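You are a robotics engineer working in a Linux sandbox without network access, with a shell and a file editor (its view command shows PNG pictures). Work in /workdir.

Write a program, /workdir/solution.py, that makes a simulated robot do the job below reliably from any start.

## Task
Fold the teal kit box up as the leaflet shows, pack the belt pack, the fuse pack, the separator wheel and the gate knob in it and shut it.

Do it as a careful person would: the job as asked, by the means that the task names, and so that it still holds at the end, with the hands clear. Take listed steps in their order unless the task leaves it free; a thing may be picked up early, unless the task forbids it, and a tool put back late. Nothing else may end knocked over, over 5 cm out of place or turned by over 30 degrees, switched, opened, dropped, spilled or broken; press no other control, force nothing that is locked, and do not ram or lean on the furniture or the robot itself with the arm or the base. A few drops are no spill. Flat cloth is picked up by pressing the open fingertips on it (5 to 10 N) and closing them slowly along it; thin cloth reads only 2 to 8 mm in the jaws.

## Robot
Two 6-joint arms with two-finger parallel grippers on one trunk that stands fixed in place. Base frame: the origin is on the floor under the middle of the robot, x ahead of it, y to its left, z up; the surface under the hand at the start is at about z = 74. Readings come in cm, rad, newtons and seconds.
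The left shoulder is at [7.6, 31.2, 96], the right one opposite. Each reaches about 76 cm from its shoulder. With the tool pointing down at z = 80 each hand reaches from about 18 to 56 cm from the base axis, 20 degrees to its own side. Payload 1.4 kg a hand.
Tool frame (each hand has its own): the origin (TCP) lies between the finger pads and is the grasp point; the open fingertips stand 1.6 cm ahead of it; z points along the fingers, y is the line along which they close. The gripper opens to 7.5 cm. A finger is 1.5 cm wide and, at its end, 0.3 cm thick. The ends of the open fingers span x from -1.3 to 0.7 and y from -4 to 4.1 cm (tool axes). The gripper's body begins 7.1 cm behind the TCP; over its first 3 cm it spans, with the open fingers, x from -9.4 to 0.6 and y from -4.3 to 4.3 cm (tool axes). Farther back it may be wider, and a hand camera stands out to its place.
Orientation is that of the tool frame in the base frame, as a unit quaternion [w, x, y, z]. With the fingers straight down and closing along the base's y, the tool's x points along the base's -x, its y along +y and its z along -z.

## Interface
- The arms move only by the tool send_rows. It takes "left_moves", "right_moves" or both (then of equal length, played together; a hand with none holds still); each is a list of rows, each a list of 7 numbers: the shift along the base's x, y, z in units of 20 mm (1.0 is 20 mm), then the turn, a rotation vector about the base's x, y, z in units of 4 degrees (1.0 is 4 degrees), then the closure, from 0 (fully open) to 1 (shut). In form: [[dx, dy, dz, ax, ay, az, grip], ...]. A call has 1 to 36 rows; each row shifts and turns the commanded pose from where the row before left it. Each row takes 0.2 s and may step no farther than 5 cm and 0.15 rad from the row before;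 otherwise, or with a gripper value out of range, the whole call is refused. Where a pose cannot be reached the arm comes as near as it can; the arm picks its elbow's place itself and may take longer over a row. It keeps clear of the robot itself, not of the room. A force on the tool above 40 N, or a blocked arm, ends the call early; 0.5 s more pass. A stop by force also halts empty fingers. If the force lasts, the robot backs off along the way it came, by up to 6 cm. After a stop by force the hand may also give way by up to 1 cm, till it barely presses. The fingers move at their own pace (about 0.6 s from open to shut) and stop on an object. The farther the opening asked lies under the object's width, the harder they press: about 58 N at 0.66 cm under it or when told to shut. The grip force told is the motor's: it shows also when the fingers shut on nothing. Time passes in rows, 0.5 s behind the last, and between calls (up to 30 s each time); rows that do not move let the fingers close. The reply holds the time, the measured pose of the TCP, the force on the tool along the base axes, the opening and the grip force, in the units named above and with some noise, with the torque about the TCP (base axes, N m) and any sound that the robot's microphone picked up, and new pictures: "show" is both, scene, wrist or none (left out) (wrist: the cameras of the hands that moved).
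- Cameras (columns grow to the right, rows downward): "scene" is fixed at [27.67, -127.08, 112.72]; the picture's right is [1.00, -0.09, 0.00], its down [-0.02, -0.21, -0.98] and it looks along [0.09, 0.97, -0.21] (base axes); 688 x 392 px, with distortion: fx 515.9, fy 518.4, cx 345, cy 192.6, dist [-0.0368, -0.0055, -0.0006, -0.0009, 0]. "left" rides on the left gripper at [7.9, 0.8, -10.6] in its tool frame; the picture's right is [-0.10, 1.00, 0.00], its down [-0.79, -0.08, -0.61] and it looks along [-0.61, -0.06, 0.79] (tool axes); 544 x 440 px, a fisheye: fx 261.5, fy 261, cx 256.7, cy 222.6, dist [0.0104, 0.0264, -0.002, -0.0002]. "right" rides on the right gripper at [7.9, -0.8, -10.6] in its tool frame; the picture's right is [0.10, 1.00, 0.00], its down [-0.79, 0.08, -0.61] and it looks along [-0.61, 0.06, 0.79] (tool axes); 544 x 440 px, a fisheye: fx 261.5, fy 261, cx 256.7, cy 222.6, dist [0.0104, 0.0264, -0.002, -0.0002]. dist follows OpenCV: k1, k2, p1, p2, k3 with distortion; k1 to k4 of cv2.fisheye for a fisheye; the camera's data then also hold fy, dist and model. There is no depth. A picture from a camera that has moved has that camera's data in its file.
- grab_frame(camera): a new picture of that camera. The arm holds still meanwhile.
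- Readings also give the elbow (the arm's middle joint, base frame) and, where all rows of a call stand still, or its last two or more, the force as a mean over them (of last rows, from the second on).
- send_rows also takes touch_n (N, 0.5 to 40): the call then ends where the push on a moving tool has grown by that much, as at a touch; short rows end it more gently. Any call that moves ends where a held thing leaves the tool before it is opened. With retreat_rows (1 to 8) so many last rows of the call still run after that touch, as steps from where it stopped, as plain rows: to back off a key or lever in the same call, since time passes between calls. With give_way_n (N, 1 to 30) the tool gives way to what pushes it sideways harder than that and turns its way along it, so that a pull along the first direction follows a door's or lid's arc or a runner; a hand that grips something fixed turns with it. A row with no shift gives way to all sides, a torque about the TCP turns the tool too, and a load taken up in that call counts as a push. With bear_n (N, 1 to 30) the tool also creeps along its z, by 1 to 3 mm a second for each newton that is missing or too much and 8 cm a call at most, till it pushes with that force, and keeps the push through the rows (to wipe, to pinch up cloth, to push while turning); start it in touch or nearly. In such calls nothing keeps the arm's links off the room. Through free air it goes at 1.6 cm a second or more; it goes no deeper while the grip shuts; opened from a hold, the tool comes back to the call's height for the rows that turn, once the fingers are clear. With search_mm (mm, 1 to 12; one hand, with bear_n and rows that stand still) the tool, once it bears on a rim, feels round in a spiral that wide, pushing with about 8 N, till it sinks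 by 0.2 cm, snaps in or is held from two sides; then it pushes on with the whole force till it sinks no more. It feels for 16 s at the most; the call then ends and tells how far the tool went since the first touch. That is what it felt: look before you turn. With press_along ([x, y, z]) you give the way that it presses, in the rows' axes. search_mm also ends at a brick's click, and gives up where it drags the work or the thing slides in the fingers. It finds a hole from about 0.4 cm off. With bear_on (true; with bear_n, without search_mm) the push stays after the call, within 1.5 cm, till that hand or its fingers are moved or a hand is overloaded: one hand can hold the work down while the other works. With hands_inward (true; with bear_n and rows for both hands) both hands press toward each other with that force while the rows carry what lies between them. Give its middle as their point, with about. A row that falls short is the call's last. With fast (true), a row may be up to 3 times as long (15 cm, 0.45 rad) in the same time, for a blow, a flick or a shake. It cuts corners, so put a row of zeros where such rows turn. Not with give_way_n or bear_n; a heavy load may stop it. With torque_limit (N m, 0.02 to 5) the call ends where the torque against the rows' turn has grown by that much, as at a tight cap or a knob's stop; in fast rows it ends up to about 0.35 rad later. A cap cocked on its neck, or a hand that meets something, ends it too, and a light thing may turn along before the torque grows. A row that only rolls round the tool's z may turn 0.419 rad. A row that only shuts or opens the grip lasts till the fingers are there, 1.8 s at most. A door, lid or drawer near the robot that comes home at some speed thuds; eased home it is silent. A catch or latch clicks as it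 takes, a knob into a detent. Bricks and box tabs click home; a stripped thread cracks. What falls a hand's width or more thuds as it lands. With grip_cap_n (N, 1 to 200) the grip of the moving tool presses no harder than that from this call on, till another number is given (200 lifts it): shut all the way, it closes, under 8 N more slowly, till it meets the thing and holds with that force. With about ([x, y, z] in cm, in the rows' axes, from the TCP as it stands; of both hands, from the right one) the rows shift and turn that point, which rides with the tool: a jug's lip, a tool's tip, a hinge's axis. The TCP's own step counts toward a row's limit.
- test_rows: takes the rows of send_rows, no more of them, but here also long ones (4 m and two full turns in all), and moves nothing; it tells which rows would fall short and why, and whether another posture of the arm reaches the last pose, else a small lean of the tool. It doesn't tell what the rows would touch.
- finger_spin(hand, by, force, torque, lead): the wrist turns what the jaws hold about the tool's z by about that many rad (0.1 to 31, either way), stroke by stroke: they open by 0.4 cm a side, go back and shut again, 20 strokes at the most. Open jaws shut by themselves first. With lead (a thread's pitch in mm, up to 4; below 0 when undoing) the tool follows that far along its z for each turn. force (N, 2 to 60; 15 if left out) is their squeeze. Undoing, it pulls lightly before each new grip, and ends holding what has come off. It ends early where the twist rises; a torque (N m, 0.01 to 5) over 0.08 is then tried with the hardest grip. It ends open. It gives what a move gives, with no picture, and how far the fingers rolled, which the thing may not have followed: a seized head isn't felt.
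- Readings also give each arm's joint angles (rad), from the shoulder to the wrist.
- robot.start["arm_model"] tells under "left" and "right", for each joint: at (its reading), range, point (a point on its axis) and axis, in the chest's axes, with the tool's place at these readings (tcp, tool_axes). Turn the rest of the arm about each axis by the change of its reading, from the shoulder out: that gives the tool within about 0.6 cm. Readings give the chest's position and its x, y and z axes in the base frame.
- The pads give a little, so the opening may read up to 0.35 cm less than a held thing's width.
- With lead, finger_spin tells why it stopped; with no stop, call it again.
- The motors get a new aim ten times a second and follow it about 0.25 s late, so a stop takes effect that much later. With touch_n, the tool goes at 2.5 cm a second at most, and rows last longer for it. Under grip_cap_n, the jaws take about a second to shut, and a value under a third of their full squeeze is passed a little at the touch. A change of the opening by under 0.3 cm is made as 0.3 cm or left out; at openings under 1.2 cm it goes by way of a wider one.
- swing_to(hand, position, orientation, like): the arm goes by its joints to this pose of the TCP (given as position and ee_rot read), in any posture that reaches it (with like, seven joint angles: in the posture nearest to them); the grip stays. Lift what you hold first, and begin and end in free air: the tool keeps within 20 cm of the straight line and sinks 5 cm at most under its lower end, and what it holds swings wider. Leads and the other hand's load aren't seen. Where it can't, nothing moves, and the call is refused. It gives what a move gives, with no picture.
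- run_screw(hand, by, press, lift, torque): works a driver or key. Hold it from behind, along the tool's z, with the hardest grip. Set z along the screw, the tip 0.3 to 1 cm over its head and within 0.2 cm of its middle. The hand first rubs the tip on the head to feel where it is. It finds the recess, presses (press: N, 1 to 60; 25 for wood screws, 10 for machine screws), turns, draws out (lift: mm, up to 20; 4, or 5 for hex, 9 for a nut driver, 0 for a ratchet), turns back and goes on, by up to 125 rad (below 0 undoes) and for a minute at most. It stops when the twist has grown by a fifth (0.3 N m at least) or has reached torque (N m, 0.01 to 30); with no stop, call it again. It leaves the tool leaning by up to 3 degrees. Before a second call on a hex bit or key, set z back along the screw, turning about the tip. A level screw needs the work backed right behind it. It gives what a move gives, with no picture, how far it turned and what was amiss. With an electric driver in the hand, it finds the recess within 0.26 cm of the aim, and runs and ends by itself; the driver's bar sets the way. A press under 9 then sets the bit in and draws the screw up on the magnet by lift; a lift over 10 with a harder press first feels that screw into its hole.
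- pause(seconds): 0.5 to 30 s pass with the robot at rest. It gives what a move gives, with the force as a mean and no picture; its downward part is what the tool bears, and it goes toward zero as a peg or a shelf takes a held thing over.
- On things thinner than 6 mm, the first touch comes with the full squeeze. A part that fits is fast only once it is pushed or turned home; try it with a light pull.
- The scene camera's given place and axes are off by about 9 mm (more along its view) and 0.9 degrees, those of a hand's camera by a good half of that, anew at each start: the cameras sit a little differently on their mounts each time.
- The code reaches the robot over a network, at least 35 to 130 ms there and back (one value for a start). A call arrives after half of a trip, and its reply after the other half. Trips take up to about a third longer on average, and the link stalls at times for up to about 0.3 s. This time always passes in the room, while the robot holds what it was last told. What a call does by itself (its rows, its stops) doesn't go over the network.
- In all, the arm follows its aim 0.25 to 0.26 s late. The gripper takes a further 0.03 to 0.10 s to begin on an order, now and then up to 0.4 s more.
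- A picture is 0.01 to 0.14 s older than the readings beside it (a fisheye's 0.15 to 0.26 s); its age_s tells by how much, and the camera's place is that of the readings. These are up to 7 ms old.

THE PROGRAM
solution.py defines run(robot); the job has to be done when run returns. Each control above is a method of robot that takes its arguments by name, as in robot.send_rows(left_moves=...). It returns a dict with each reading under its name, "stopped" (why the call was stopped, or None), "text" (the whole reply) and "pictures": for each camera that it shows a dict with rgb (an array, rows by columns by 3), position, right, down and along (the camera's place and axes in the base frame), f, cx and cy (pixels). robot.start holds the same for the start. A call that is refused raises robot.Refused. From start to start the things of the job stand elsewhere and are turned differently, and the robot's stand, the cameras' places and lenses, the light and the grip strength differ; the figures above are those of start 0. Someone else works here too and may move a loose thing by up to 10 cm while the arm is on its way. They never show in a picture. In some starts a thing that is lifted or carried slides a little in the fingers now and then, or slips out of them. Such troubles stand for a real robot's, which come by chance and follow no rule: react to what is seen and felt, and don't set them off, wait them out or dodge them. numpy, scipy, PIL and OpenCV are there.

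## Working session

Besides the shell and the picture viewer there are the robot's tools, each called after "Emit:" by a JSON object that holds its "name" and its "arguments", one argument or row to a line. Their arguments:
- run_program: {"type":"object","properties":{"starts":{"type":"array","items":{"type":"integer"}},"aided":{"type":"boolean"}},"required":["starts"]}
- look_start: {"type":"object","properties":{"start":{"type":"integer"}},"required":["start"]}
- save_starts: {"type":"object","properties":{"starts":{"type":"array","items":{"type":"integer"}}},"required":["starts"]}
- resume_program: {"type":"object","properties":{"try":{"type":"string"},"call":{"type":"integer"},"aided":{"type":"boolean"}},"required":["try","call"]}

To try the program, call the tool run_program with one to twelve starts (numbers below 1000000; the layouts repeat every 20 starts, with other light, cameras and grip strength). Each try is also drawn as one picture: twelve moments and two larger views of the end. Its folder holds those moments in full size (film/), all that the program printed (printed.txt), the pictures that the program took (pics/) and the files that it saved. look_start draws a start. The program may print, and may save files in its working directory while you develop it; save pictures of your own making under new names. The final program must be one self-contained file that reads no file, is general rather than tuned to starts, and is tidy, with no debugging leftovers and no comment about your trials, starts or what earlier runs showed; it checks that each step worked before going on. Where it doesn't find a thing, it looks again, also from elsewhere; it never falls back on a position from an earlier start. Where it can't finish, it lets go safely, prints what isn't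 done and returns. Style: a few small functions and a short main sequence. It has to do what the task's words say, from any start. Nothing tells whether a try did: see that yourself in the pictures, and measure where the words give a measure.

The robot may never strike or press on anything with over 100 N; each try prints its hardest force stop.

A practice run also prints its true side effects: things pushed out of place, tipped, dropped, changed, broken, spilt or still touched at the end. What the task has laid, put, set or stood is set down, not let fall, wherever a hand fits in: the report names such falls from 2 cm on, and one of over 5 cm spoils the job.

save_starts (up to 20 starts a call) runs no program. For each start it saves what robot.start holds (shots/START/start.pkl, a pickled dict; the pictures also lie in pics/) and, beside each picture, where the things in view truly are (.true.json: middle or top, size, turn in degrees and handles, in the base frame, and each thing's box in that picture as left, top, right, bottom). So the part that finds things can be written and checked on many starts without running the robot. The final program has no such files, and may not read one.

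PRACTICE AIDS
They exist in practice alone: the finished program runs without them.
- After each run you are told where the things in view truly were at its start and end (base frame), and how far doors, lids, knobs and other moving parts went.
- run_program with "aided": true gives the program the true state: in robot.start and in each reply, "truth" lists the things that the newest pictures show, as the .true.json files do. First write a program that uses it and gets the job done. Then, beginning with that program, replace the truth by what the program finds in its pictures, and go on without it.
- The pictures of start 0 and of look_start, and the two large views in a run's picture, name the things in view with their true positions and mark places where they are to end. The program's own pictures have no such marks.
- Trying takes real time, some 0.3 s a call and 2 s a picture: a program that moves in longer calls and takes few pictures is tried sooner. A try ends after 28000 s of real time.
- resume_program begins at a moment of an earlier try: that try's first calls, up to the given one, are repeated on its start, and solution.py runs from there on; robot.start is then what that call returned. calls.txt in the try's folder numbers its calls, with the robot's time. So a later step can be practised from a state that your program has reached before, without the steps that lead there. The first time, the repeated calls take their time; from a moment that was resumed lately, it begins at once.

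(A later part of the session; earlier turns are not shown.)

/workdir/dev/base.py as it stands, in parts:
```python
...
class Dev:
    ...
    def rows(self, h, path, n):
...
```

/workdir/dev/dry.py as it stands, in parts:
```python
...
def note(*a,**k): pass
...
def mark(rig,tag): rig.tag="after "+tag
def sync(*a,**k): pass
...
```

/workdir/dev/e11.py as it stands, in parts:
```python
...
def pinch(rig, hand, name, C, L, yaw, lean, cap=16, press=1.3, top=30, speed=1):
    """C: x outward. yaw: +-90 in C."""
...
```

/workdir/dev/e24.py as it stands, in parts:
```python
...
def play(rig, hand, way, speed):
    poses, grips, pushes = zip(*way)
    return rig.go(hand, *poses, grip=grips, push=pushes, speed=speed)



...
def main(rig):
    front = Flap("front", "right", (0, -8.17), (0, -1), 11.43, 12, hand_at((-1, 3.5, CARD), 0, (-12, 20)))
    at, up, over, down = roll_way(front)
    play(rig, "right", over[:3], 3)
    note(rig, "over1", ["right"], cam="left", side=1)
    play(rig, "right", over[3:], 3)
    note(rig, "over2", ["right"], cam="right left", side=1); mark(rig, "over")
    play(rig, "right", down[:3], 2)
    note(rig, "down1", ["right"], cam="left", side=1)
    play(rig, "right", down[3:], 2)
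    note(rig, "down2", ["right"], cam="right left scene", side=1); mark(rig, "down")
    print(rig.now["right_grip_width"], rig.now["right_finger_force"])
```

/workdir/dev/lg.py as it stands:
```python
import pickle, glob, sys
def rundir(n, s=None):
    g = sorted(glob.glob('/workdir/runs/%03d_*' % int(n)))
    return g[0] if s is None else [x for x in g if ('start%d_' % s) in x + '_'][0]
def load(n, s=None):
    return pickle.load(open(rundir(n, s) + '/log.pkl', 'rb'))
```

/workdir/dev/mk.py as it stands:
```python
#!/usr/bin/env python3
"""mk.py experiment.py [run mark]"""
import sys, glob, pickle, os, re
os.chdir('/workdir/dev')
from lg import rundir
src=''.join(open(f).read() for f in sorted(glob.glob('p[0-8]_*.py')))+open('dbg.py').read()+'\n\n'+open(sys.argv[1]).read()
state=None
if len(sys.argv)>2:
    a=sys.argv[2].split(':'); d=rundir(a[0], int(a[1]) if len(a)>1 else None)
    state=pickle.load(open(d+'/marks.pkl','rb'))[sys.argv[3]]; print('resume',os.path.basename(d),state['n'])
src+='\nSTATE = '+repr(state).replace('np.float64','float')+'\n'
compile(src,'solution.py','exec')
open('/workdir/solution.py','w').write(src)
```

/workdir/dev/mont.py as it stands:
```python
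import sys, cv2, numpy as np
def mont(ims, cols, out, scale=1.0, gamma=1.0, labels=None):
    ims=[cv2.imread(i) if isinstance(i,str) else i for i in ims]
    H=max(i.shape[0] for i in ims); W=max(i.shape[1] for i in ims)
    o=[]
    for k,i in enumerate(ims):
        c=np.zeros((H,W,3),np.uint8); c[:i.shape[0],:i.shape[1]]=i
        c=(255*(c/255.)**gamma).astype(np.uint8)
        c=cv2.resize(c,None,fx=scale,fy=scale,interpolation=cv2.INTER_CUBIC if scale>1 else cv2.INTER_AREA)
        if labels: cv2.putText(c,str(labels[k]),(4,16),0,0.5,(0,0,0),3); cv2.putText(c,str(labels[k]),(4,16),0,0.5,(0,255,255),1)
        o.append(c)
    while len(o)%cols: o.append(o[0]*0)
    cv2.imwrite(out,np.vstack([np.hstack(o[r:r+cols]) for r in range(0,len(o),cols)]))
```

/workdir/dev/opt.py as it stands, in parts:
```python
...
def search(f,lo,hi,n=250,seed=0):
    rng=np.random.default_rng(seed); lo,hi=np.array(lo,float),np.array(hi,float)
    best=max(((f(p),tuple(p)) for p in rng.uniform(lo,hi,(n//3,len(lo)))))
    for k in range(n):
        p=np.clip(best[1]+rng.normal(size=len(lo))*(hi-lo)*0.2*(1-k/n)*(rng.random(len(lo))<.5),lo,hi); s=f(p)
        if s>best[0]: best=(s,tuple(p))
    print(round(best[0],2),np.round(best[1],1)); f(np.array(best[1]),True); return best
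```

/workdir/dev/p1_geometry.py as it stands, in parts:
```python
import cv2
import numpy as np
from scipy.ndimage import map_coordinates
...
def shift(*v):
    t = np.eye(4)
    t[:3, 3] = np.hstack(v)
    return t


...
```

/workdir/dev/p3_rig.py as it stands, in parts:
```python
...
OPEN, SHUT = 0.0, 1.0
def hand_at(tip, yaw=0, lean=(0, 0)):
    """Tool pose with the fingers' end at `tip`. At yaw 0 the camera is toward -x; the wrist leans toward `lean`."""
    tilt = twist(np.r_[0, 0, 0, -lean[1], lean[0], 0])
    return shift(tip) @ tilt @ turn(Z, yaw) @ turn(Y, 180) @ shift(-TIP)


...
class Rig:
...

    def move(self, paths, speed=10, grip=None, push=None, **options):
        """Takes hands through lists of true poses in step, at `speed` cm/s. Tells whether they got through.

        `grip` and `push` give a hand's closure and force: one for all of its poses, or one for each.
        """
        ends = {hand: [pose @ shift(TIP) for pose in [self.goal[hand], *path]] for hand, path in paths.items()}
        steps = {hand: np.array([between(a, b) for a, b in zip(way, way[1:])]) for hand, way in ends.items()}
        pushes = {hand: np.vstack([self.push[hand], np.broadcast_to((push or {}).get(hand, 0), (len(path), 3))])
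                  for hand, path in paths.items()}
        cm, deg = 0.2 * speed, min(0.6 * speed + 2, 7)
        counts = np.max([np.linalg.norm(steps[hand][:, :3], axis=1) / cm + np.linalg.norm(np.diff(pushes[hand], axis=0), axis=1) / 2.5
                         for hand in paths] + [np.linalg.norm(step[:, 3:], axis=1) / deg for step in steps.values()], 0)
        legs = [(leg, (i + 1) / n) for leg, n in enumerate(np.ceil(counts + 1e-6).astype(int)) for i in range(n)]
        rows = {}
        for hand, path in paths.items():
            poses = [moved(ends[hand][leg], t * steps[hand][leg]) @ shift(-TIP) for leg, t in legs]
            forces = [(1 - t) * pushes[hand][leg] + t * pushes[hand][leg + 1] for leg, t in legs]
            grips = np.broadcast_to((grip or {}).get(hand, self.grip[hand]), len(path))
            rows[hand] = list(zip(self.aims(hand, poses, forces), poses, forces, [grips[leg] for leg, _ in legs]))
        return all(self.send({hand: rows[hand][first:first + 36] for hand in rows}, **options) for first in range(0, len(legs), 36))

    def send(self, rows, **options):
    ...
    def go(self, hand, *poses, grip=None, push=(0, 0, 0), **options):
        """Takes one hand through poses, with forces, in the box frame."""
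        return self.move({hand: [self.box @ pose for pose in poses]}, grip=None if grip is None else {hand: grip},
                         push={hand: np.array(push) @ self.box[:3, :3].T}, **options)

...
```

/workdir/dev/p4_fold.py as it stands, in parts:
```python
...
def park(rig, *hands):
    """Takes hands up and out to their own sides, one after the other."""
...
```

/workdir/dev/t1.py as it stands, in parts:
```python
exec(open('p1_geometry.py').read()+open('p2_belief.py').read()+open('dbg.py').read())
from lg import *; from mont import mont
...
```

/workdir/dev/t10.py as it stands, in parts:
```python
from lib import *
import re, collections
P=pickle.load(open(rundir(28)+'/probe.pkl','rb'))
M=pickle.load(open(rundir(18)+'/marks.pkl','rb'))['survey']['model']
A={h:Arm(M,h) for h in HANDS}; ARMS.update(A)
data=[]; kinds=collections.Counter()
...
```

```bash
cd /workdir/dev; python3 - <<'EOF'
s=open('p3_rig.py').read()
s=s.replace('''        return all(self.send({hand: rows[hand][first:first + 36] for hand in rows}, **options) for first in range(0, len(legs), 36))
''','''        first = 0
        while first < len(legs):
            if self.send({hand: rows[hand][first:first + 36] for hand in rows}, **options):
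                first += 36
            elif "held thing left" in self.now["text"] and not carrying:  # card slid along the jaws
                first += int(re.search(r"row (\\d+)", self.now["text"])[1])
            else:
                return False
        return True
''').replace("def move(self, paths, speed=10, grip=None, push=None, **options):","def move(self, paths, speed=10, grip=None, push=None, carrying=False, **options):")
open('p3_rig.py','w').write(s)
s=open('p1_geometry.py').read()
s=s.replace("import cv2\n","import re\n\nimport cv2\n",1)
open('p1_geometry.py','w').write(s)
s=open('e24.py').read()
a=s.index('    play(rig, "right", over[:3], 3)')
s=s[:a]+'''    play(rig, "right", down, 2)
    note(rig, "down2", ["right"], cam="right left", side=1); mark(rig, "down")
    print(rig.now["right_grip_width"], rig.now["right_finger_force"])
    pose = rig.goal["right"]
    for gap in 0.8, 0.4:
        rig.move({"right": [pose]}, grip={"right": 1 - gap / 7.5})
        note(rig, "pinch", ["right"], cam="left", side=1)
        print(rig.now["right_grip_width"], rig.now["right_finger_force"])
    rig.move({"right": [pose, pose, shift(0, 0, 6) @ pose]}, grip={"right": 0.6}, speed=5)
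    note(rig, "free", ["right"], cam="left right", side=1)
    park(rig, "right", "left"); sync(rig); mark(rig, "locked")
'''
open('e25.py','w').write(s)
EOF
./dry.py e25.py 38 over 2>&1 | grep -v " | " && ./mk.py e25.py 38 over
```

```text
0.9300000000000008 0.1
after down main:42 rows 1 {'card': (0.5, 0, 'right', 'far front ear')}
0.8000000000000002 0.1
after down main:42 rows 1 {'card': (0.4, 0, 'right', 'far front ear')}
0.4000000000000001 0.1
calls 6
resume 038_start7 265
```

Emit:
{"name": "resume_program", "arguments": {
  "try": "038_start7",
  "call": 265,
  "aided": true
}}

```text
start 7: the program ran to its end; ended at 633 s after 15 calls; force stops 0; side effects: none; picture: runs/039_start7/film.png
truly, at the start (base frame, cm): teal kit box middle [33.8, -2.8, 74.1], turned 13.0 degrees; belt pack middle [61.7, 39.8, 74.9], turned -46.0 degrees; teal kit box inside top [33.7, -2.6, 74.3], turned 13.0 degrees; fuse pack middle [41.7, 32.3, 74.8], turned -117.0 degrees; separator wheel middle [29.7, -37.4, 74.9], turned 55.0 degrees; gate knob middle [45.6, -39.8, 75.0], turned 88.0 degrees; teal kit box back wall middle [31.3, 7.9, 74.1], turned to -0.0 degrees (shut 90.0, open 0.0); teal kit box lid middle [29.0, 18.0, 74.1], turned to 0.0 degrees (shut 90.0, open 0.0); teal kit box front wall middle [36.2, -13.4, 74.1], turned to -0.0 degrees (shut 90.0, open 0.0); teal kit box wall top middle [36.9, -16.4, 74.1], turned to -0.0 degrees (shut 90.0, open 0.0); teal kit box left front ear middle [24.1, -16.0, 74.1], turned to -0.0 degrees (shut 90.0, open 0.0); teal kit box right lid wing middle [39.9, 20.9, 74.1], turned to 0.0 degrees (shut 90.0, open 0.0); teal kit box inner wall middle [37.6, -19.4, 74.1], turned to -0.0 degrees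 (shut 90.0, open 0.0); teal kit box right back ear middle [43.4, 10.5, 74.1], turned to 0.0 degrees (shut 90.0, open 0.0); teal kit box left lid wing middle [17.9, 15.8, 74.1], turned to 0.0 degrees (shut 90.0, open 0.0); teal kit box left side middle [21.7, -5.6, 74.1], turned to 0.0 degrees (shut 90.0, open 0.0)
truly, at the end (base frame, cm): teal kit box middle [37.4, -8.7, 74.1], turned 2.0 degrees; belt pack middle [61.7, 39.8, 74.9], turned -46.0 degrees; teal kit box inside top [37.4, -8.6, 74.3], turned 2.0 degrees; fuse pack middle [41.7, 32.3, 74.8], turned -117.0 degrees; separator wheel middle [29.7, -37.4, 74.9], turned 55.0 degrees; gate knob middle [45.6, -39.8, 75.0], turned 88.0 degrees; teal kit box inner wall middle [37.9, -20.1, 80.8], turned to 30.6 degrees (shut 90.0, open 0.0); teal kit box wall top middle [37.9, -21.2, 78.0], turned to 43.6 degrees (shut 90.0, open 0.0); teal kit box lid flap middle [36.2, 22.5, 74.2], turned to 0.2 degrees (shut 90.0, open 0.0); teal kit box front wall middle [37.8, -19.0, 75.9], turned to 39.3 degrees (shut 90.0, open 0.0); teal kit box left front ear middle [30.9, -16.9, 77.0], turned to 88.2 degrees (shut 90.0, open 0.0); teal kit box lid middle [36.6, 12.6, 74.2], turned to -0.0 degrees (shut 90.0, open 0.0); teal kit box left lid wing middle [25.2, 12.5, 74.2], turned to 0.7 degrees (shut 90.0, open 0.0); teal kit box left side middle [27.6, -9.1, 76.9], turned to 87.2 degrees (shut 90.0, open 0.0); teal kit box right lid wing middle [47.9, 13.4, 74.2], turned to 0.2 degrees (shut 90.0, open 0.0); teal kit box right side middle [47.1, -8.3, 76.9], turned to 88.9 degrees (shut 90.0, open 0.0)
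truly, parts that move: teal kit box back wall turns from 90 (shut) to 0 (open) degrees: -0 at the start, -0 to 0.4 on the way, 0.4 at the end; teal kit box lid turns from 90 (shut) to 0 (open) degrees: 0 at the start, -0.4 to 0 on the way, -0 at the end; teal kit box front wall turns from 90 (shut) to 0 (open) degrees: -0 at the start, -0 to 90.4 on the way, 39.3 at the end; teal kit box wall top turns from 90 (shut) to 0 (open) degrees: -0 at the start, -0 to 95.5 on the way, 43.6 at the end; teal kit box left front ear turns from 90 (shut) to 0 (open) degrees: -0 at the start, -0 to 90.1 on the way, 88.2 at the end; teal kit box right lid wing turns from 90 (shut) to 0 (open) degrees: 0 at the start, 0 to 0.2 on the way, 0.2 at the end; teal kit box inner wall turns from 90 (shut) to 0 (open) degrees: -0 at the start, -0 to 66.1 on the way, 30.6 at the end; teal kit box right back ear turns from 90 (shut) to 0 (open) degrees: 0 at the start, 0 to 88.9 on the way, 88.9 at the end
266 down2      r [-0.  -6.6  2.8] off [-0.   0.1  0.7] tilt [1. 0.] F [ 6. -3. 18.] | fr=89 ri=96 nefrea=90 in=65 fabaea=89 newi=1 nesi=90 fafrea=90 fasi=90 nebaea=87 ([37.5, -9.1, 74.1], 2.0, 0)
MARK down 268
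1.79 54.9
269 pinch      r [-0.  -6.7  2.8] off [-0.   0.1  0.7] tilt [1. 0.] F [ 5. -4. 18.] | fr=89 ri=95 nefrea=90 in=66 fabaea=89 newi=1 nesi=90 fafrea=90 fasi=90 nebaea=87 ([37.5, -9.1, 74.1], 2.0, 0)
1.76 54.6
271 pinch      r [-0.  -6.7  2.8] off [-0.   0.1  0.7] tilt [1. 0.] F [ 4. -4. 17.] | fr=89 ri=95 nefrea=90 in=66 fabaea=89 newi=1 nesi=90 fafrea=90 fasi=90 nebaea=87 ([37.5, -9.1, 74.1], 2.0, 0)
1.76 53.7
273 free       r [ 0.  -6.1  7.9] off [ 0.   0.  -0.2] tilt [0. 0.] F [-0.  1. -3.] | fr=50 ri=54 nefrea=88 in=36 fabaea=89 newi=1 nesi=87 fafrea=89 fasi=89 nebaea=87 ([37.5, -9.0, 74.1], 2.0, 0)
MARK locked 280
```

```bash
cd /workdir; ls runs/039_start7/pics; python3 -c "
import sys,glob; sys.path.insert(0,'dev')
from mont import mont
import cv2
f=sorted(glob.glob('runs/039_start7/pics/*.png'))
ims=[cv2.imread(x) for x in f[:2]+f[4:6]]
mont(ims,2,'/tmp/a.png',scale=1.3,gamma=0.7,labels=[x[-13:] for x in f[:2]+f[4:6]])"
```

```text
321_left.json
321_left.png
323_right.json
323_right.png
324_left.json
324_left.png
326_left.json
326_left.png
328_left.json
328_left.png
330_left.json
330_left.png
331_right.json
331_right.png
334_scene.json
334_scene.png
335_left.json
335_left.png
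336_right.json
336_right.png
```

View /tmp/a.png

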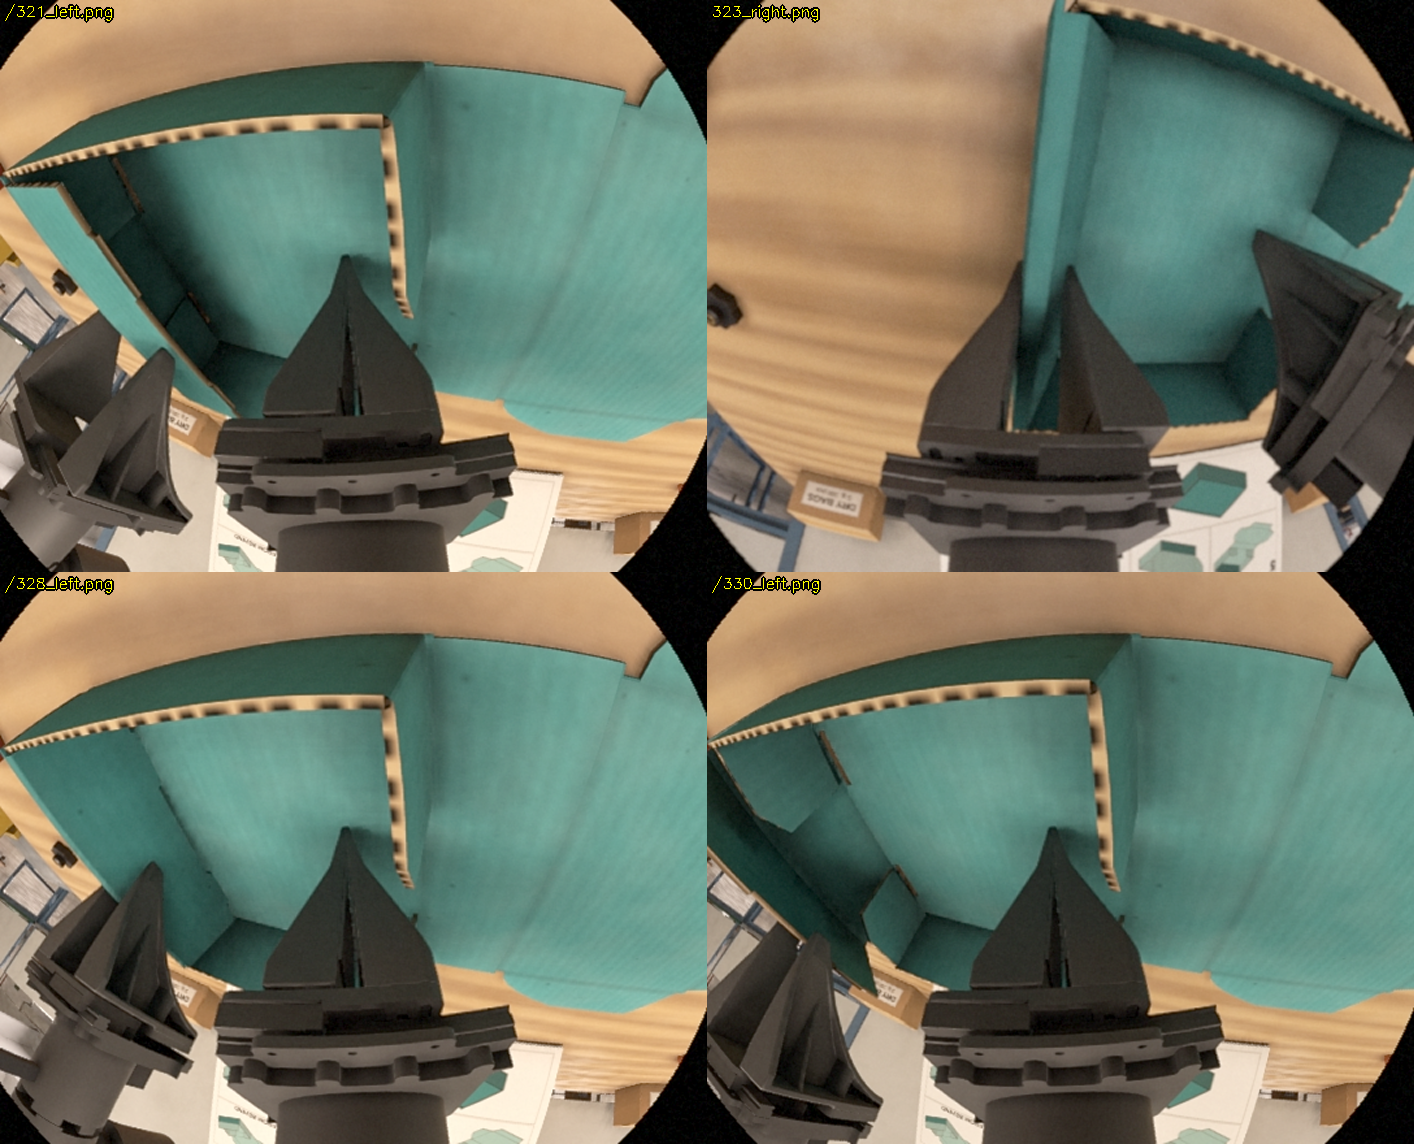

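```bash
cd /workdir/dev; python3 - <<'EOF'
s=open('e25.py').read()
a=s.index('    play(rig, "right", down, 2)')
s=s[:a]+'''    def pinch(gap, z, up=0):
        return hand_at((-0.8, -8.4 + gap / 2, z), 0, (-6, 0)), 1 - gap / 7.5, up * Z
    play(rig, "right", down[:3] + [pinch(3.3, 2), pinch(3.2, 1.3)], 2)
    note(rig, "low", ["right"], cam="left", side=1); mark(rig, "low")
    print(rig.now["right_grip_width"], rig.now["right_finger_force"])
    for gap, z in (2.6, 1.3), (2.2, 1.5), (1.8, 1.8), (1.4, 2.0), (0.9, 2.1), (0.5, 2.1):
        play(rig, "right", [pinch(gap, z, 2)], 1)
        note(rig, "pinch", ["right"], cam="left", side=1)
        print(gap, rig.now["right_grip_width"], rig.now["right_finger_force"])
    mark(rig, "pinched")
    play(rig, "right", [pinch(0.5, 1.5, -5)], 1)
    note(rig, "push", ["right"], cam="left", side=1)
    play(rig, "right", [(pinch(1, 1.5)[0], 0.6, 0 * Z)] * 3 + [(pinch(1, 7.5)[0], 0.6, 0 * Z)], 5)
    note(rig, "free", ["right"], cam="left", side=1)
    park(rig, "right", "left"); sync(rig); mark(rig, "locked")
'''
open('e26.py','w').write(s)
EOF
./dry.py e26.py 38 over 2>&1 | grep -v " | " && ./mk.py e26.py 38 over
```

```text
3.2000000000000006 0.1
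2.6 2.6 0.1
2.2 2.2 0.1
1.8 1.7999999999999998 0.1
1.4 1.4 0.1
0.9 0.8999999999999999 0.1
0.5 0.4999999999999999 0.1
calls 11
resume 038_start7 265
```

Emit:
{"name": "resume_program", "arguments": {
  "try": "038_start7",
  "call": 265,
  "aided": true
}}

```text
start 7: the program ran to its end; ended at 641 s after 24 calls; force stops 0; side effects: none; picture: runs/040_start7/film.png
truly, at the start (base frame, cm): teal kit box middle [33.8, -2.8, 74.1], turned 13.0 degrees; belt pack middle [61.7, 39.8, 74.9], turned -46.0 degrees; teal kit box inside top [33.7, -2.6, 74.3], turned 13.0 degrees; fuse pack middle [41.7, 32.3, 74.8], turned -117.0 degrees; separator wheel middle [29.7, -37.4, 74.9], turned 55.0 degrees; gate knob middle [45.6, -39.8, 75.0], turned 88.0 degrees; teal kit box back wall middle [31.3, 7.9, 74.1], turned to -0.0 degrees (shut 90.0, open 0.0); teal kit box lid middle [29.0, 18.0, 74.1], turned to 0.0 degrees (shut 90.0, open 0.0); teal kit box front wall middle [36.2, -13.4, 74.1], turned to -0.0 degrees (shut 90.0, open 0.0); teal kit box wall top middle [36.9, -16.4, 74.1], turned to -0.0 degrees (shut 90.0, open 0.0); teal kit box left front ear middle [24.1, -16.0, 74.1], turned to -0.0 degrees (shut 90.0, open 0.0); teal kit box right lid wing middle [39.9, 20.9, 74.1], turned to 0.0 degrees (shut 90.0, open 0.0); teal kit box inner wall middle [37.6, -19.4, 74.1], turned to -0.0 degrees (shut 90.0, open 0.0); teal kit box right back ear middle [43.4, 10.5, 74.1], turned to 0.0 degrees (shut 90.0, open 0.0); teal kit box left lid wing middle [17.9, 15.8, 74.1], turned to 0.0 degrees (shut 90.0, open 0.0); teal kit box left side middle [21.7, -5.6, 74.1], turned to 0.0 degrees (shut 90.0, open 0.0)
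truly, at the end (base frame, cm): teal kit box middle [37.4, -9.9, 74.2], turned 2.0 degrees; belt pack middle [61.7, 39.8, 74.9], turned -46.0 degrees; teal kit box inside top [37.3, -9.7, 74.3], turned 2.0 degrees; fuse pack middle [41.7, 32.3, 74.8], turned -117.0 degrees; separator wheel middle [29.7, -37.4, 74.9], turned 55.0 degrees; gate knob middle [45.6, -39.8, 75.0], turned 88.0 degrees; teal kit box wall top middle [37.8, -21.3, 78.8], turned to 53.8 degrees (shut 90.0, open 0.0); teal kit box inner wall middle [37.7, -18.6, 79.8], turned to 59.6 degrees (shut 90.0, open 0.0); teal kit box front wall middle [37.7, -19.7, 76.3], turned to 51.6 degrees (shut 90.0, open 0.0); teal kit box left front ear middle [30.8, -18.1, 77.0], turned to 87.6 degrees (shut 90.0, open 0.0); teal kit box lid flap middle [36.2, 21.4, 74.2], turned to 0.2 degrees (shut 90.0, open 0.0); teal kit box lid middle [36.6, 11.5, 74.1], turned to 0.0 degrees (shut 90.0, open 0.0); teal kit box left side middle [27.6, -10.2, 76.9], turned to 87.3 degrees (shut 90.0, open 0.0); teal kit box left lid wing middle [25.2, 11.4, 74.2], turned to 0.7 degrees (shut 90.0, open 0.0); teal kit box right lid wing middle [47.9, 12.2, 74.2], turned to 0.2 degrees (shut 90.0, open 0.0); teal kit box right side middle [47.1, -9.5, 76.9], turned to 88.5 degrees (shut 90.0, open 0.0)
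truly, parts that move: teal kit box back wall turns from 90 (shut) to 0 (open) degrees: -0 at the start, -0.1 to 4.8 on the way, -0.1 at the end; teal kit box lid turns from 90 (shut) to 0 (open) degrees: 0 at the start, -0.1 to 0 on the way, 0 at the end; teal kit box front wall turns from 90 (shut) to 0 (open) degrees: -0 at the start, -0 to 90.3 on the way, 51.6 at the end; teal kit box wall top turns from 90 (shut) to 0 (open) degrees: -0 at the start, -0 to 97.3 on the way, 53.8 at the end; teal kit box left front ear turns from 90 (shut) to 0 (open) degrees: -0 at the start, -0 to 90.3 on the way, 87.6 at the end; teal kit box right lid wing turns from 90 (shut) to 0 (open) degrees: 0 at the start, 0 to 0.2 on the way, 0.2 at the end; teal kit box inner wall turns from 90 (shut) to 0 (open) degrees: -0 at the start, -0 to 108.2 on the way, 59.6 at the end; teal kit box right back ear turns from 90 (shut) to 0 (open) degrees: 0 at the start, 0 to 88.9 on the way, 88.5 at the end
   ! 266 ['stopped in row 8 (right hand): the held thing left the tool; the commanded pose is now the measured one']
267 low        r [-0.5 -5.2  1.6] off [ 0.3 -0.2  0.3] tilt [-0. -1.] F [ 1. -2.  7.] | fr=89 ri=97 nefrea=90 in=54 fabaea=89 newi=1 nesi=90 fafrea=90 fasi=90 nebaea=87 ([37.5, -9.1, 74.1], 2.0, 0)
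MARK low 268
3.23 2.0
269 pinch      r [-0.4 -6.   1.6] off [ 0.4 -0.2  0.3] tilt [-1. -1.] F [ 6. -0.  6.] | fr=89 ri=96 nefrea=90 in=64 fabaea=89 newi=1 nesi=90 fafrea=90 fasi=90 nebaea=87 ([37.5, -9.1, 74.1], 2.0, 0)
2.6 2.43 13.5
271 pinch      r [-0.4 -6.   1.6] off [ 0.4 -0.1  0.1] tilt [-0. -1.] F [-1. -2. -1.] | fr=89 ri=95 nefrea=90 in=66 fabaea=89 newi=1 nesi=90 fafrea=90 fasi=90 nebaea=87 ([37.5, -9.1, 74.2], 2.0, 0)
2.2 2.37 13.6
273 pinch      r [-0.4 -6.4  1.8] off [ 0.4  0.  -0. ] tilt [-0. -1.] F [ 5. -1. -2.] | fr=90 ri=80 nefrea=90 in=85 fabaea=89 newi=1 nesi=89 fafrea=90 fasi=89 nebaea=87 ([37.5, -9.0, 74.2], 2.0, 0)
1.8 1.95 17.0
275 pinch      r [-0.4 -6.8  1.9] off [ 0.4 -0.  -0.1] tilt [-0. -1.] F [ 2. -1. -3.] | ba=1 fr=90 ri=72 nefrea=90 in=99 fabaea=89 newi=1 nesi=88 fafrea=90 fasi=89 nebaea=87 ([37.5, -9.0, 74.2], 2.0, 1)
1.4 1.5 14.4
   ! 277 ['stopped in row 2 (right hand): the held thing left the tool; the commanded pose is now the measured one']
277 pinch      r [-0.5 -7.6  1.9] off [0. 0. 0.] tilt [0. 0.] F [ 1. -0.  1.] | ba=1 fr=90 ri=72 nefrea=90 in=108 fabaea=89 newi=1 nesi=88 fafrea=90 fasi=88 nebaea=87 ([37.5, -9.1, 74.3], 2.0, 1)
0.9 0.93 5.5
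279 pinch      r [-0.5 -7.7  2. ] off [ 0.3 -0.1 -0.1] tilt [-1. -1.] F [ 4.  2. -3.] | ba=1 fr=90 ri=72 nefrea=90 in=108 fabaea=89 newi=1 nesi=88 fafrea=90 fasi=88 nebaea=87 ([37.4, -9.1, 74.3], 2.0, 1)
0.5 0.86 36.8
MARK pinched 280
281 push       r [-0.6 -7.6  1.6] off [ 0.2 -0.1  0.1] tilt [-0. -1.] F [-1. -0.  9.] | fr=90 ri=72 nefrea=90 in=108 fabaea=89 newi=1 nesi=88 fafrea=90 fasi=88 nebaea=87 ([37.4, -9.1, 74.1], 2.0, 0)
283 free       r [-0.8 -6.5  7.2] off [ 0.  -0.2 -0.3] tilt [-1. -0.] F [ 0. -1. -4.] | fr=63 ri=54 nefrea=88 in=60 fabaea=88 newi=1 nesi=87 fafrea=89 fasi=88 nebaea=87 ([37.4, -9.9, 74.1], 2.0, 0)
MARK locked 289
```

```bash
cd /workdir/dev; python3 - <<'EOF'
s=open('e26.py').read()
a=s.index('    play(rig, "right", down[:3] + ')
s=s[:a]+'''    for cap, z, push in (15, 1.8, 8), (15, 1.4, 12), (25, 1.2, 15), (35, 1.0, 20):
        rig.go("right", pinch(0.9, z)[0], grip=SHUT, push=-push * Z, speed=1, grip_cap_n=cap)
        note(rig, "push", ["right"], cam="left", side=1)
        print(cap, rig.now["right_grip_width"], rig.now["right_finger_force"])
    mark(rig, "pushed")
    play(rig, "right", [pinch(0.9, 1.2)[:1] + (SHUT, 0 * Z)] + [(pinch(1, 1.2)[0], 0.6, 0 * Z)] * 3 + [(pinch(1, 7.5)[0], 0.6, 0 * Z)], 5)
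    note(rig, "free", ["right"], cam="left", side=1)
    park(rig, "right", "left"); sync(rig); mark(rig, "locked")
'''
open('e27.py','w').write(s)
EOF
./dry.py e27.py 40 pinched 2>&1 | grep -v " | " && ./mk.py e27.py 40 pinched
```

```text
15 0.0 0.1
15 0.0 0.1
25 0.0 0.1
35 0.0 0.1
calls 7
resume 040_start7 280
```

Emit:
{"name": "resume_program", "arguments": {
  "try": "040_start7",
  "call": 280,
  "aided": true
}}

```text
start 7: the program ran to its end; ended at 647 s after 15 calls; force stops 0; side effects: none; picture: runs/041_start7/film.png
truly, at the start (base frame, cm): teal kit box middle [33.8, -2.8, 74.1], turned 13.0 degrees; belt pack middle [61.7, 39.8, 74.9], turned -46.0 degrees; teal kit box inside top [33.7, -2.6, 74.3], turned 13.0 degrees; fuse pack middle [41.7, 32.3, 74.8], turned -117.0 degrees; separator wheel middle [29.7, -37.4, 74.9], turned 55.0 degrees; gate knob middle [45.6, -39.8, 75.0], turned 88.0 degrees; teal kit box back wall middle [31.3, 7.9, 74.1], turned to -0.0 degrees (shut 90.0, open 0.0); teal kit box lid middle [29.0, 18.0, 74.1], turned to 0.0 degrees (shut 90.0, open 0.0); teal kit box front wall middle [36.2, -13.4, 74.1], turned to -0.0 degrees (shut 90.0, open 0.0); teal kit box wall top middle [36.9, -16.4, 74.1], turned to -0.0 degrees (shut 90.0, open 0.0); teal kit box left front ear middle [24.1, -16.0, 74.1], turned to -0.0 degrees (shut 90.0, open 0.0); teal kit box right lid wing middle [39.9, 20.9, 74.1], turned to 0.0 degrees (shut 90.0, open 0.0); teal kit box inner wall middle [37.6, -19.4, 74.1], turned to -0.0 degrees (shut 90.0, open 0.0); teal kit box right back ear middle [43.4, 10.5, 74.1], turned to 0.0 degrees (shut 90.0, open 0.0); teal kit box left lid wing middle [17.9, 15.8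, 74.1], turned to 0.0 degrees (shut 90.0, open 0.0); teal kit box left side middle [21.7, -5.6, 74.1], turned to 0.0 degrees (shut 90.0, open 0.0)
truly, at the end (base frame, cm): teal kit box middle [37.4, -9.0, 74.1], turned 2.0 degrees; belt pack middle [61.7, 39.8, 74.9], turned -46.0 degrees; teal kit box inside top [37.4, -8.9, 74.3], turned 2.0 degrees; fuse pack middle [41.7, 32.3, 74.8], turned -117.0 degrees; separator wheel middle [29.7, -37.4, 74.9], turned 55.0 degrees; gate knob middle [45.6, -39.8, 75.0], turned 88.0 degrees; teal kit box wall top middle [37.7, -16.9, 79.7], turned to 75.7 degrees (shut 90.0, open 0.0); teal kit box front wall middle [37.7, -17.2, 76.9], turned to 89.7 degrees (shut 90.0, open 0.0); teal kit box inner wall middle [37.7, -16.5, 77.1], turned to 103.3 degrees (shut 90.0, open 0.0); teal kit box lid flap middle [36.3, 22.2, 74.2], turned to 0.2 degrees (shut 90.0, open 0.0); teal kit box lid middle [36.7, 12.3, 74.1], turned to -0.0 degrees (shut 90.0, open 0.0); teal kit box left lid wing middle [25.4, 12.2, 74.2], turned to 0.6 degrees (shut 90.0, open 0.0); teal kit box left side middle [27.7, -9.4, 76.9], turned to 88.5 degrees (shut 90.0, open 0.0); teal kit box right lid wing middle [48.0, 13.0, 74.2], turned to 0.2 degrees (shut 90.0, open 0.0); teal kit box right side middle [47.1, -8.7, 76.9], turned to 88.5 degrees (shut 90.0, open 0.0); teal kit box back wall middle [37.0, 1.9, 74.1], turned to 0.0 degrees (shut 90.0, open 0.0)
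truly, parts that move: teal kit box back wall turns from 90 (shut) to 0 (open) degrees: -0 at the start, -0 to 1 on the way, 0 at the end; teal kit box lid turns from 90 (shut) to 0 (open) degrees: 0 at the start, 0 to 0 on the way, -0 at the end; teal kit box front wall turns from 90 (shut) to 0 (open) degrees: -0 at the start, -0 to 90.3 on the way, 89.7 at the end; teal kit box wall top turns from 90 (shut) to 0 (open) degrees: -0 at the start, -0 to 97.3 on the way, 75.7 at the end; teal kit box left front ear turns from 90 (shut) to 0 (open) degrees: -0 at the start, -0 to 90.3 on the way, 89.6 at the end; teal kit box right lid wing turns from 90 (shut) to 0 (open) degrees: 0 at the start, 0 to 0.2 on the way, 0.2 at the end; teal kit box inner wall turns from 90 (shut) to 0 (open) degrees: -0 at the start, -0 to 108.2 on the way, 103.3 at the end; teal kit box right back ear turns from 90 (shut) to 0 (open) degrees: 0 at the start, 0 to 88.9 on the way, 88.8 at the end
281 push       r [-0.6 -7.5  1.6] off [ 0.2 -0.2 -0.2] tilt [-0. -1.] F [-1. -1.  5.] | fr=90 ri=73 nefrea=90 in=108 fabaea=89 newi=1 nesi=88 fafrea=90 fasi=88 nebaea=87 ([37.4, -9.0, 74.2], 2.0, 0)
15 0.86 36.9
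283 push       r [-0.6 -7.6  1.5] off [ 0.2 -0.2  0.1] tilt [-1. -1.] F [-1. -2. 17.] | fr=90 ri=73 nefrea=90 in=108 fabaea=89 newi=1 nesi=88 fafrea=90 fasi=88 nebaea=87 ([37.4, -9.0, 74.1], 2.0, 0)
15 0.86 37.2
285 push       r [-0.7 -7.6  1.4] off [ 0.1 -0.2  0.2] tilt [-1. -1.] F [-1. -1. 27.] | fr=90 ri=73 nefrea=90 in=108 fabaea=89 newi=1 nesi=88 fafrea=90 fasi=88 nebaea=87 ([37.4, -9.0, 74.1], 2.0, 0)
25 0.86 36.8
287 push       r [-0.9 -7.7  1.1] off [-0.1 -0.4  0.1] tilt [-1.  0.] F [-1. -1. 29.] | fr=90 ri=73 nefrea=90 in=107 fabaea=89 newi=1 nesi=88 fafrea=90 fasi=88 nebaea=87 ([37.4, -9.0, 74.1], 2.0, 0)
35 0.86 36.3
MARK pushed 288
289 free       r [-0.6 -6.4  7.3] off [ 0.2 -0.1 -0.2] tilt [-0. -0.] F [ 0. -0. -3.] | fr=90 ri=75 nefrea=90 in=104 fabaea=89 newi=1 nesi=88 fafrea=90 fasi=88 nebaea=87 ([37.4, -9.0, 74.1], 2.0, 0)
MARK locked 295
```

```bash
cd /workdir/dev; python3 - <<'EOF'
from lg import *
import collections
for n in (40,41):
    for i,(name,kw,r) in enumerate(load(n)):
        ks=[k for k in r if not k.startswith(("left_","right_","chest"))]
        if i in (3,) : print(r["text"], ks)
        if "click" in r.get("text","").lower() or "sound" in r.get("text","").lower(): print(n,i,r["text"][-200:])
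EOF
cat > e28.py <<'EOF'
def main(rig):
    pose = hand_at((-1, -7.6, 5.8), 0, (0, 0))
    rig.go("right", shift(0, -6, 3) @ pose, shift(0, 0, 2) @ pose, grip=SHUT)
    rig.go("right", shift(0, 0, 0.5) @ pose, speed=3)
    for push in 3, 7, 12, 17:
        rig.go("right", shift(0, 0, -0.2) @ pose, push=-push * Z, speed=2)
        note(rig, "press", ["right"], cam="right")
    rig.go("right", shift(0, 0, 3) @ pose, speed=3)
    note(rig, "free", ["right"], cam="right")
    park(rig, "right"); sync(rig); mark(rig, "locked")
EOF
./dry.py e28.py 41 locked 2>&1 | grep -v " | " && ./mk.py e28.py 41 locked
```

```text
taken ['stopped', 'text', 'taken', 'truth', 'pictures']
time_s: 631.1
left_position: [35.5, -4.08, 76.12]
left_ee_rot: [0.077, -0.002, 0.982, -0.175]
left_force: [0.8, 0.9, 0.5]
left_ft_torque: [0.0, 0.03, -0.02]
left_grip_width: 0.0
left_finger_force: 46.0
left_joint angles: [0.733, 0.759, 0.0, 1.742, 0.29, 1.415, 0.764]
left_elbow: [21.0, 16.51, 115.19]
right_position: [37.48, -16.59, 77.07]
right_ee_rot: [0.057, -0.012, 0.998, -0.008]
right_force: [-1.1, -2.2, 17.4]
right_ft_torque: [0.03, -0.18, 0.01]
right_grip_width: 0.86
right_finger_force: 37.2
right_joint angles: [0.386, 0.595, 0.0, 1.927, 0.52, 1.627, 0.358]
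right_elbow: [21.6, -23.7, 117.91]
right joints allow a turn about the tool's z of: [1.745, -0.873]
chest position: [-0.0, 0.01, 96.01]
chest axes: [[1.0, 0.0, 0.0002], [0.0, 1.0, -0.0001], [-0.0002, 0.0001, 1.0]] ['stopped', 'text', 'time_s', "right joints allow a turn about the tool's z of", 'truth', 'pictures']
calls 8
resume 041_start7 295
```

Emit:
{"name": "resume_program", "arguments": {
  "try": "041_start7",
  "call": 295,
  "aided": true
}}

```text
start 7: the program ran to its end; ended at 663 s after 16 calls; force stops 0; side effects: none; picture: runs/042_start7/film.png
truly, at the start (base frame, cm): teal kit box middle [33.8, -2.8, 74.1], turned 13.0 degrees; belt pack middle [61.7, 39.8, 74.9], turned -46.0 degrees; teal kit box inside top [33.7, -2.6, 74.3], turned 13.0 degrees; fuse pack middle [41.7, 32.3, 74.8], turned -117.0 degrees; separator wheel middle [29.7, -37.4, 74.9], turned 55.0 degrees; gate knob middle [45.6, -39.8, 75.0], turned 88.0 degrees; teal kit box back wall middle [31.3, 7.9, 74.1], turned to -0.0 degrees (shut 90.0, open 0.0); teal kit box lid middle [29.0, 18.0, 74.1], turned to 0.0 degrees (shut 90.0, open 0.0); teal kit box front wall middle [36.2, -13.4, 74.1], turned to -0.0 degrees (shut 90.0, open 0.0); teal kit box wall top middle [36.9, -16.4, 74.1], turned to -0.0 degrees (shut 90.0, open 0.0); teal kit box left front ear middle [24.1, -16.0, 74.1], turned to -0.0 degrees (shut 90.0, open 0.0); teal kit box right lid wing middle [39.9, 20.9, 74.1], turned to 0.0 degrees (shut 90.0, open 0.0); teal kit box inner wall middle [37.6, -19.4, 74.1], turned to -0.0 degrees (shut 90.0, open 0.0); teal kit box right back ear middle [43.4, 10.5, 74.1], turned to 0.0 degrees (shut 90.0, open 0.0); teal kit box left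 lid wing middle [17.9, 15.8, 74.1], turned to 0.0 degrees (shut 90.0, open 0.0); teal kit box left side middle [21.7, -5.6, 74.1], turned to 0.0 degrees (shut 90.0, open 0.0)
truly, at the end (base frame, cm): teal kit box middle [37.4, -9.0, 74.1], turned 2.0 degrees; belt pack middle [61.7, 39.8, 74.9], turned -46.0 degrees; teal kit box inside top [37.4, -8.9, 74.3], turned 2.0 degrees; fuse pack middle [41.7, 32.3, 74.8], turned -117.0 degrees; separator wheel middle [29.7, -37.4, 74.9], turned 55.0 degrees; gate knob middle [45.6, -39.8, 75.0], turned 88.0 degrees; teal kit box wall top middle [37.7, -16.9, 79.7], turned to 75.7 degrees (shut 90.0, open 0.0); teal kit box front wall middle [37.7, -17.2, 76.9], turned to 89.7 degrees (shut 90.0, open 0.0); teal kit box inner wall middle [37.7, -16.5, 77.1], turned to 103.3 degrees (shut 90.0, open 0.0); teal kit box lid flap middle [36.3, 22.2, 74.2], turned to 0.2 degrees (shut 90.0, open 0.0); teal kit box lid middle [36.7, 12.3, 74.1], turned to -0.0 degrees (shut 90.0, open 0.0); teal kit box left lid wing middle [25.4, 12.2, 74.2], turned to 0.6 degrees (shut 90.0, open 0.0); teal kit box left side middle [27.7, -9.4, 76.9], turned to 88.5 degrees (shut 90.0, open 0.0); teal kit box right lid wing middle [48.0, 13.0, 74.2], turned to 0.2 degrees (shut 90.0, open 0.0); teal kit box right side middle [47.1, -8.7, 76.9], turned to 88.5 degrees (shut 90.0, open 0.0); teal kit box back wall middle [37.0, 1.9, 74.1], turned to 0.0 degrees (shut 90.0, open 0.0)
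truly, parts that move: teal kit box back wall turns from 90 (shut) to 0 (open) degrees: -0 at the start, -0 to 1 on the way, 0 at the end; teal kit box lid turns from 90 (shut) to 0 (open) degrees: 0 at the start, 0 to 0 on the way, -0 at the end; teal kit box front wall turns from 90 (shut) to 0 (open) degrees: -0 at the start, -0 to 90 on the way, 89.7 at the end; teal kit box wall top turns from 90 (shut) to 0 (open) degrees: -0 at the start, -0 to 75.7 on the way, 75.7 at the end; teal kit box left front ear turns from 90 (shut) to 0 (open) degrees: -0 at the start, -0 to 89.6 on the way, 89.6 at the end; teal kit box right lid wing turns from 90 (shut) to 0 (open) degrees: 0 at the start, 0 to 0.2 on the way, 0.2 at the end; teal kit box inner wall turns from 90 (shut) to 0 (open) degrees: -0 at the start, -0 to 108.2 on the way, 103.3 at the end; teal kit box right back ear turns from 90 (shut) to 0 (open) degrees: 0 at the start, 0 to 88.8 on the way, 88.8 at the end
298 press      r [-0.9 -7.5  5.6] off [0.1 0.1 0. ] tilt [ 0. -0.] F [1. 1. 1.] | fr=90 ri=76 nefrea=90 in=103 fabaea=89 newi=1 nesi=88 fafrea=90 fasi=88 nebaea=87 ([37.4, -9.0, 74.1], 2.0, 0)
300 press      r [-0.7 -7.5  5.3] off [ 0.3  0.1 -0.3] tilt [ 0. -1.] F [-2. -0.  2.] | fr=90 ri=76 nefrea=90 in=103 fabaea=89 newi=1 nesi=88 fafrea=90 fasi=88 nebaea=87 ([37.4, -9.0, 74.1], 2.0, 0)
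302 press      r [-0.4 -7.5  5.1] off [ 0.6  0.1 -0.5] tilt [ 0. -1.] F [-1. -0.  2.] | fr=90 ri=76 nefrea=90 in=103 fabaea=89 newi=1 nesi=88 fafrea=90 fasi=88 nebaea=87 ([37.4, -9.0, 74.1], 2.0, 0)
304 press      r [ 0.1 -7.6  4.7] off [ 1.1  0.  -0.9] tilt [ 0. -2.] F [-0. -0.  1.] | fr=90 ri=76 nefrea=90 in=103 fabaea=89 newi=1 nesi=88 fafrea=90 fasi=88 nebaea=87 ([37.4, -9.0, 74.1], 2.0, 0)
306 free       r [-0.9 -7.8  8.5] off [ 0.1 -0.2 -0.3] tilt [-0. -0.] F [ 1. -1. -3.] | fr=90 ri=76 nefrea=90 in=103 fabaea=89 newi=1 nesi=88 fafrea=90 fasi=88 nebaea=87 ([37.4, -9.0, 74.1], 2.0, 0)
MARK locked 311
```

```bash
cd /workdir/dev; python3 - <<'EOF'
from lg import *
for n in (37,38,40):
    print(n,[(i,r["left_force"][2],r["left_position"][2],"STOP" if r.get("stopped") else "") for i,(name,kw,r) in enumerate(load(n)) if "left_force" in r][-14:])
for i,(name,kw,r) in enumerate(load(40)):
    if r.get("stopped"): print(r["stopped"]); print(r["text"][:300]); break
EOF
```

```text
37 [(21, 21.2, 75.69, ''), (22, 23.0, 75.7, ''), (23, 22.5, 75.7, ''), (25, 21.7, 75.7, ''), (27, 21.8, 75.7, ''), (28, 22.1, 75.7, ''), (29, 21.8, 75.7, ''), (30, 22.3, 75.7, ''), (31, 21.8, 75.7, ''), (33, 21.0, 75.7, ''), (36, 21.5, 75.7, ''), (38, 21.3, 75.69, ''), (41, 7.3, 75.98, 'STOP'), (43, 2.1, 76.03, 'STOP')]
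38 [(0, 22.1, 75.68, ''), (1, 21.5, 75.68, ''), (3, 21.1, 75.68, ''), (6, 6.7, 75.95, 'STOP'), (8, 2.9, 76.06, 'STOP')]
40 [(0, 21.9, 75.66, ''), (1, 7.5, 75.96, 'STOP'), (2, 5.3, 75.99, ''), (4, 5.2, 75.99, ''), (6, 7.4, 75.99, ''), (8, 7.1, 76.0, ''), (10, 7.0, 76.01, ''), (12, 3.0, 76.1, 'STOP'), (14, 2.1, 76.12, ''), (16, 1.3, 76.12, ''), (18, 3.5, 76.24, ''), (20, 2.0, 76.22, ''), (21, 0.2, 87.34, '')]
stopped in row 8 (right hand): the held thing left the tool; the commanded pose is now the measured one
time_s: 617.8
left_position: [35.54, -4.0, 75.96]
left_ee_rot: [0.078, -0.002, 0.982, -0.172]
left_force: [-0.5, 2.7, 7.5]
left_ft_torque: [-0.03, -0.05, 0.01]
left_grip_width: 0.0
left_finger_force: 46.1
left_joint angles: [0.733, 0.761, 0.0, 1.742, 0.286, 1.422, 0.764]
left_elbow: [21.0, 16.5, 115
```

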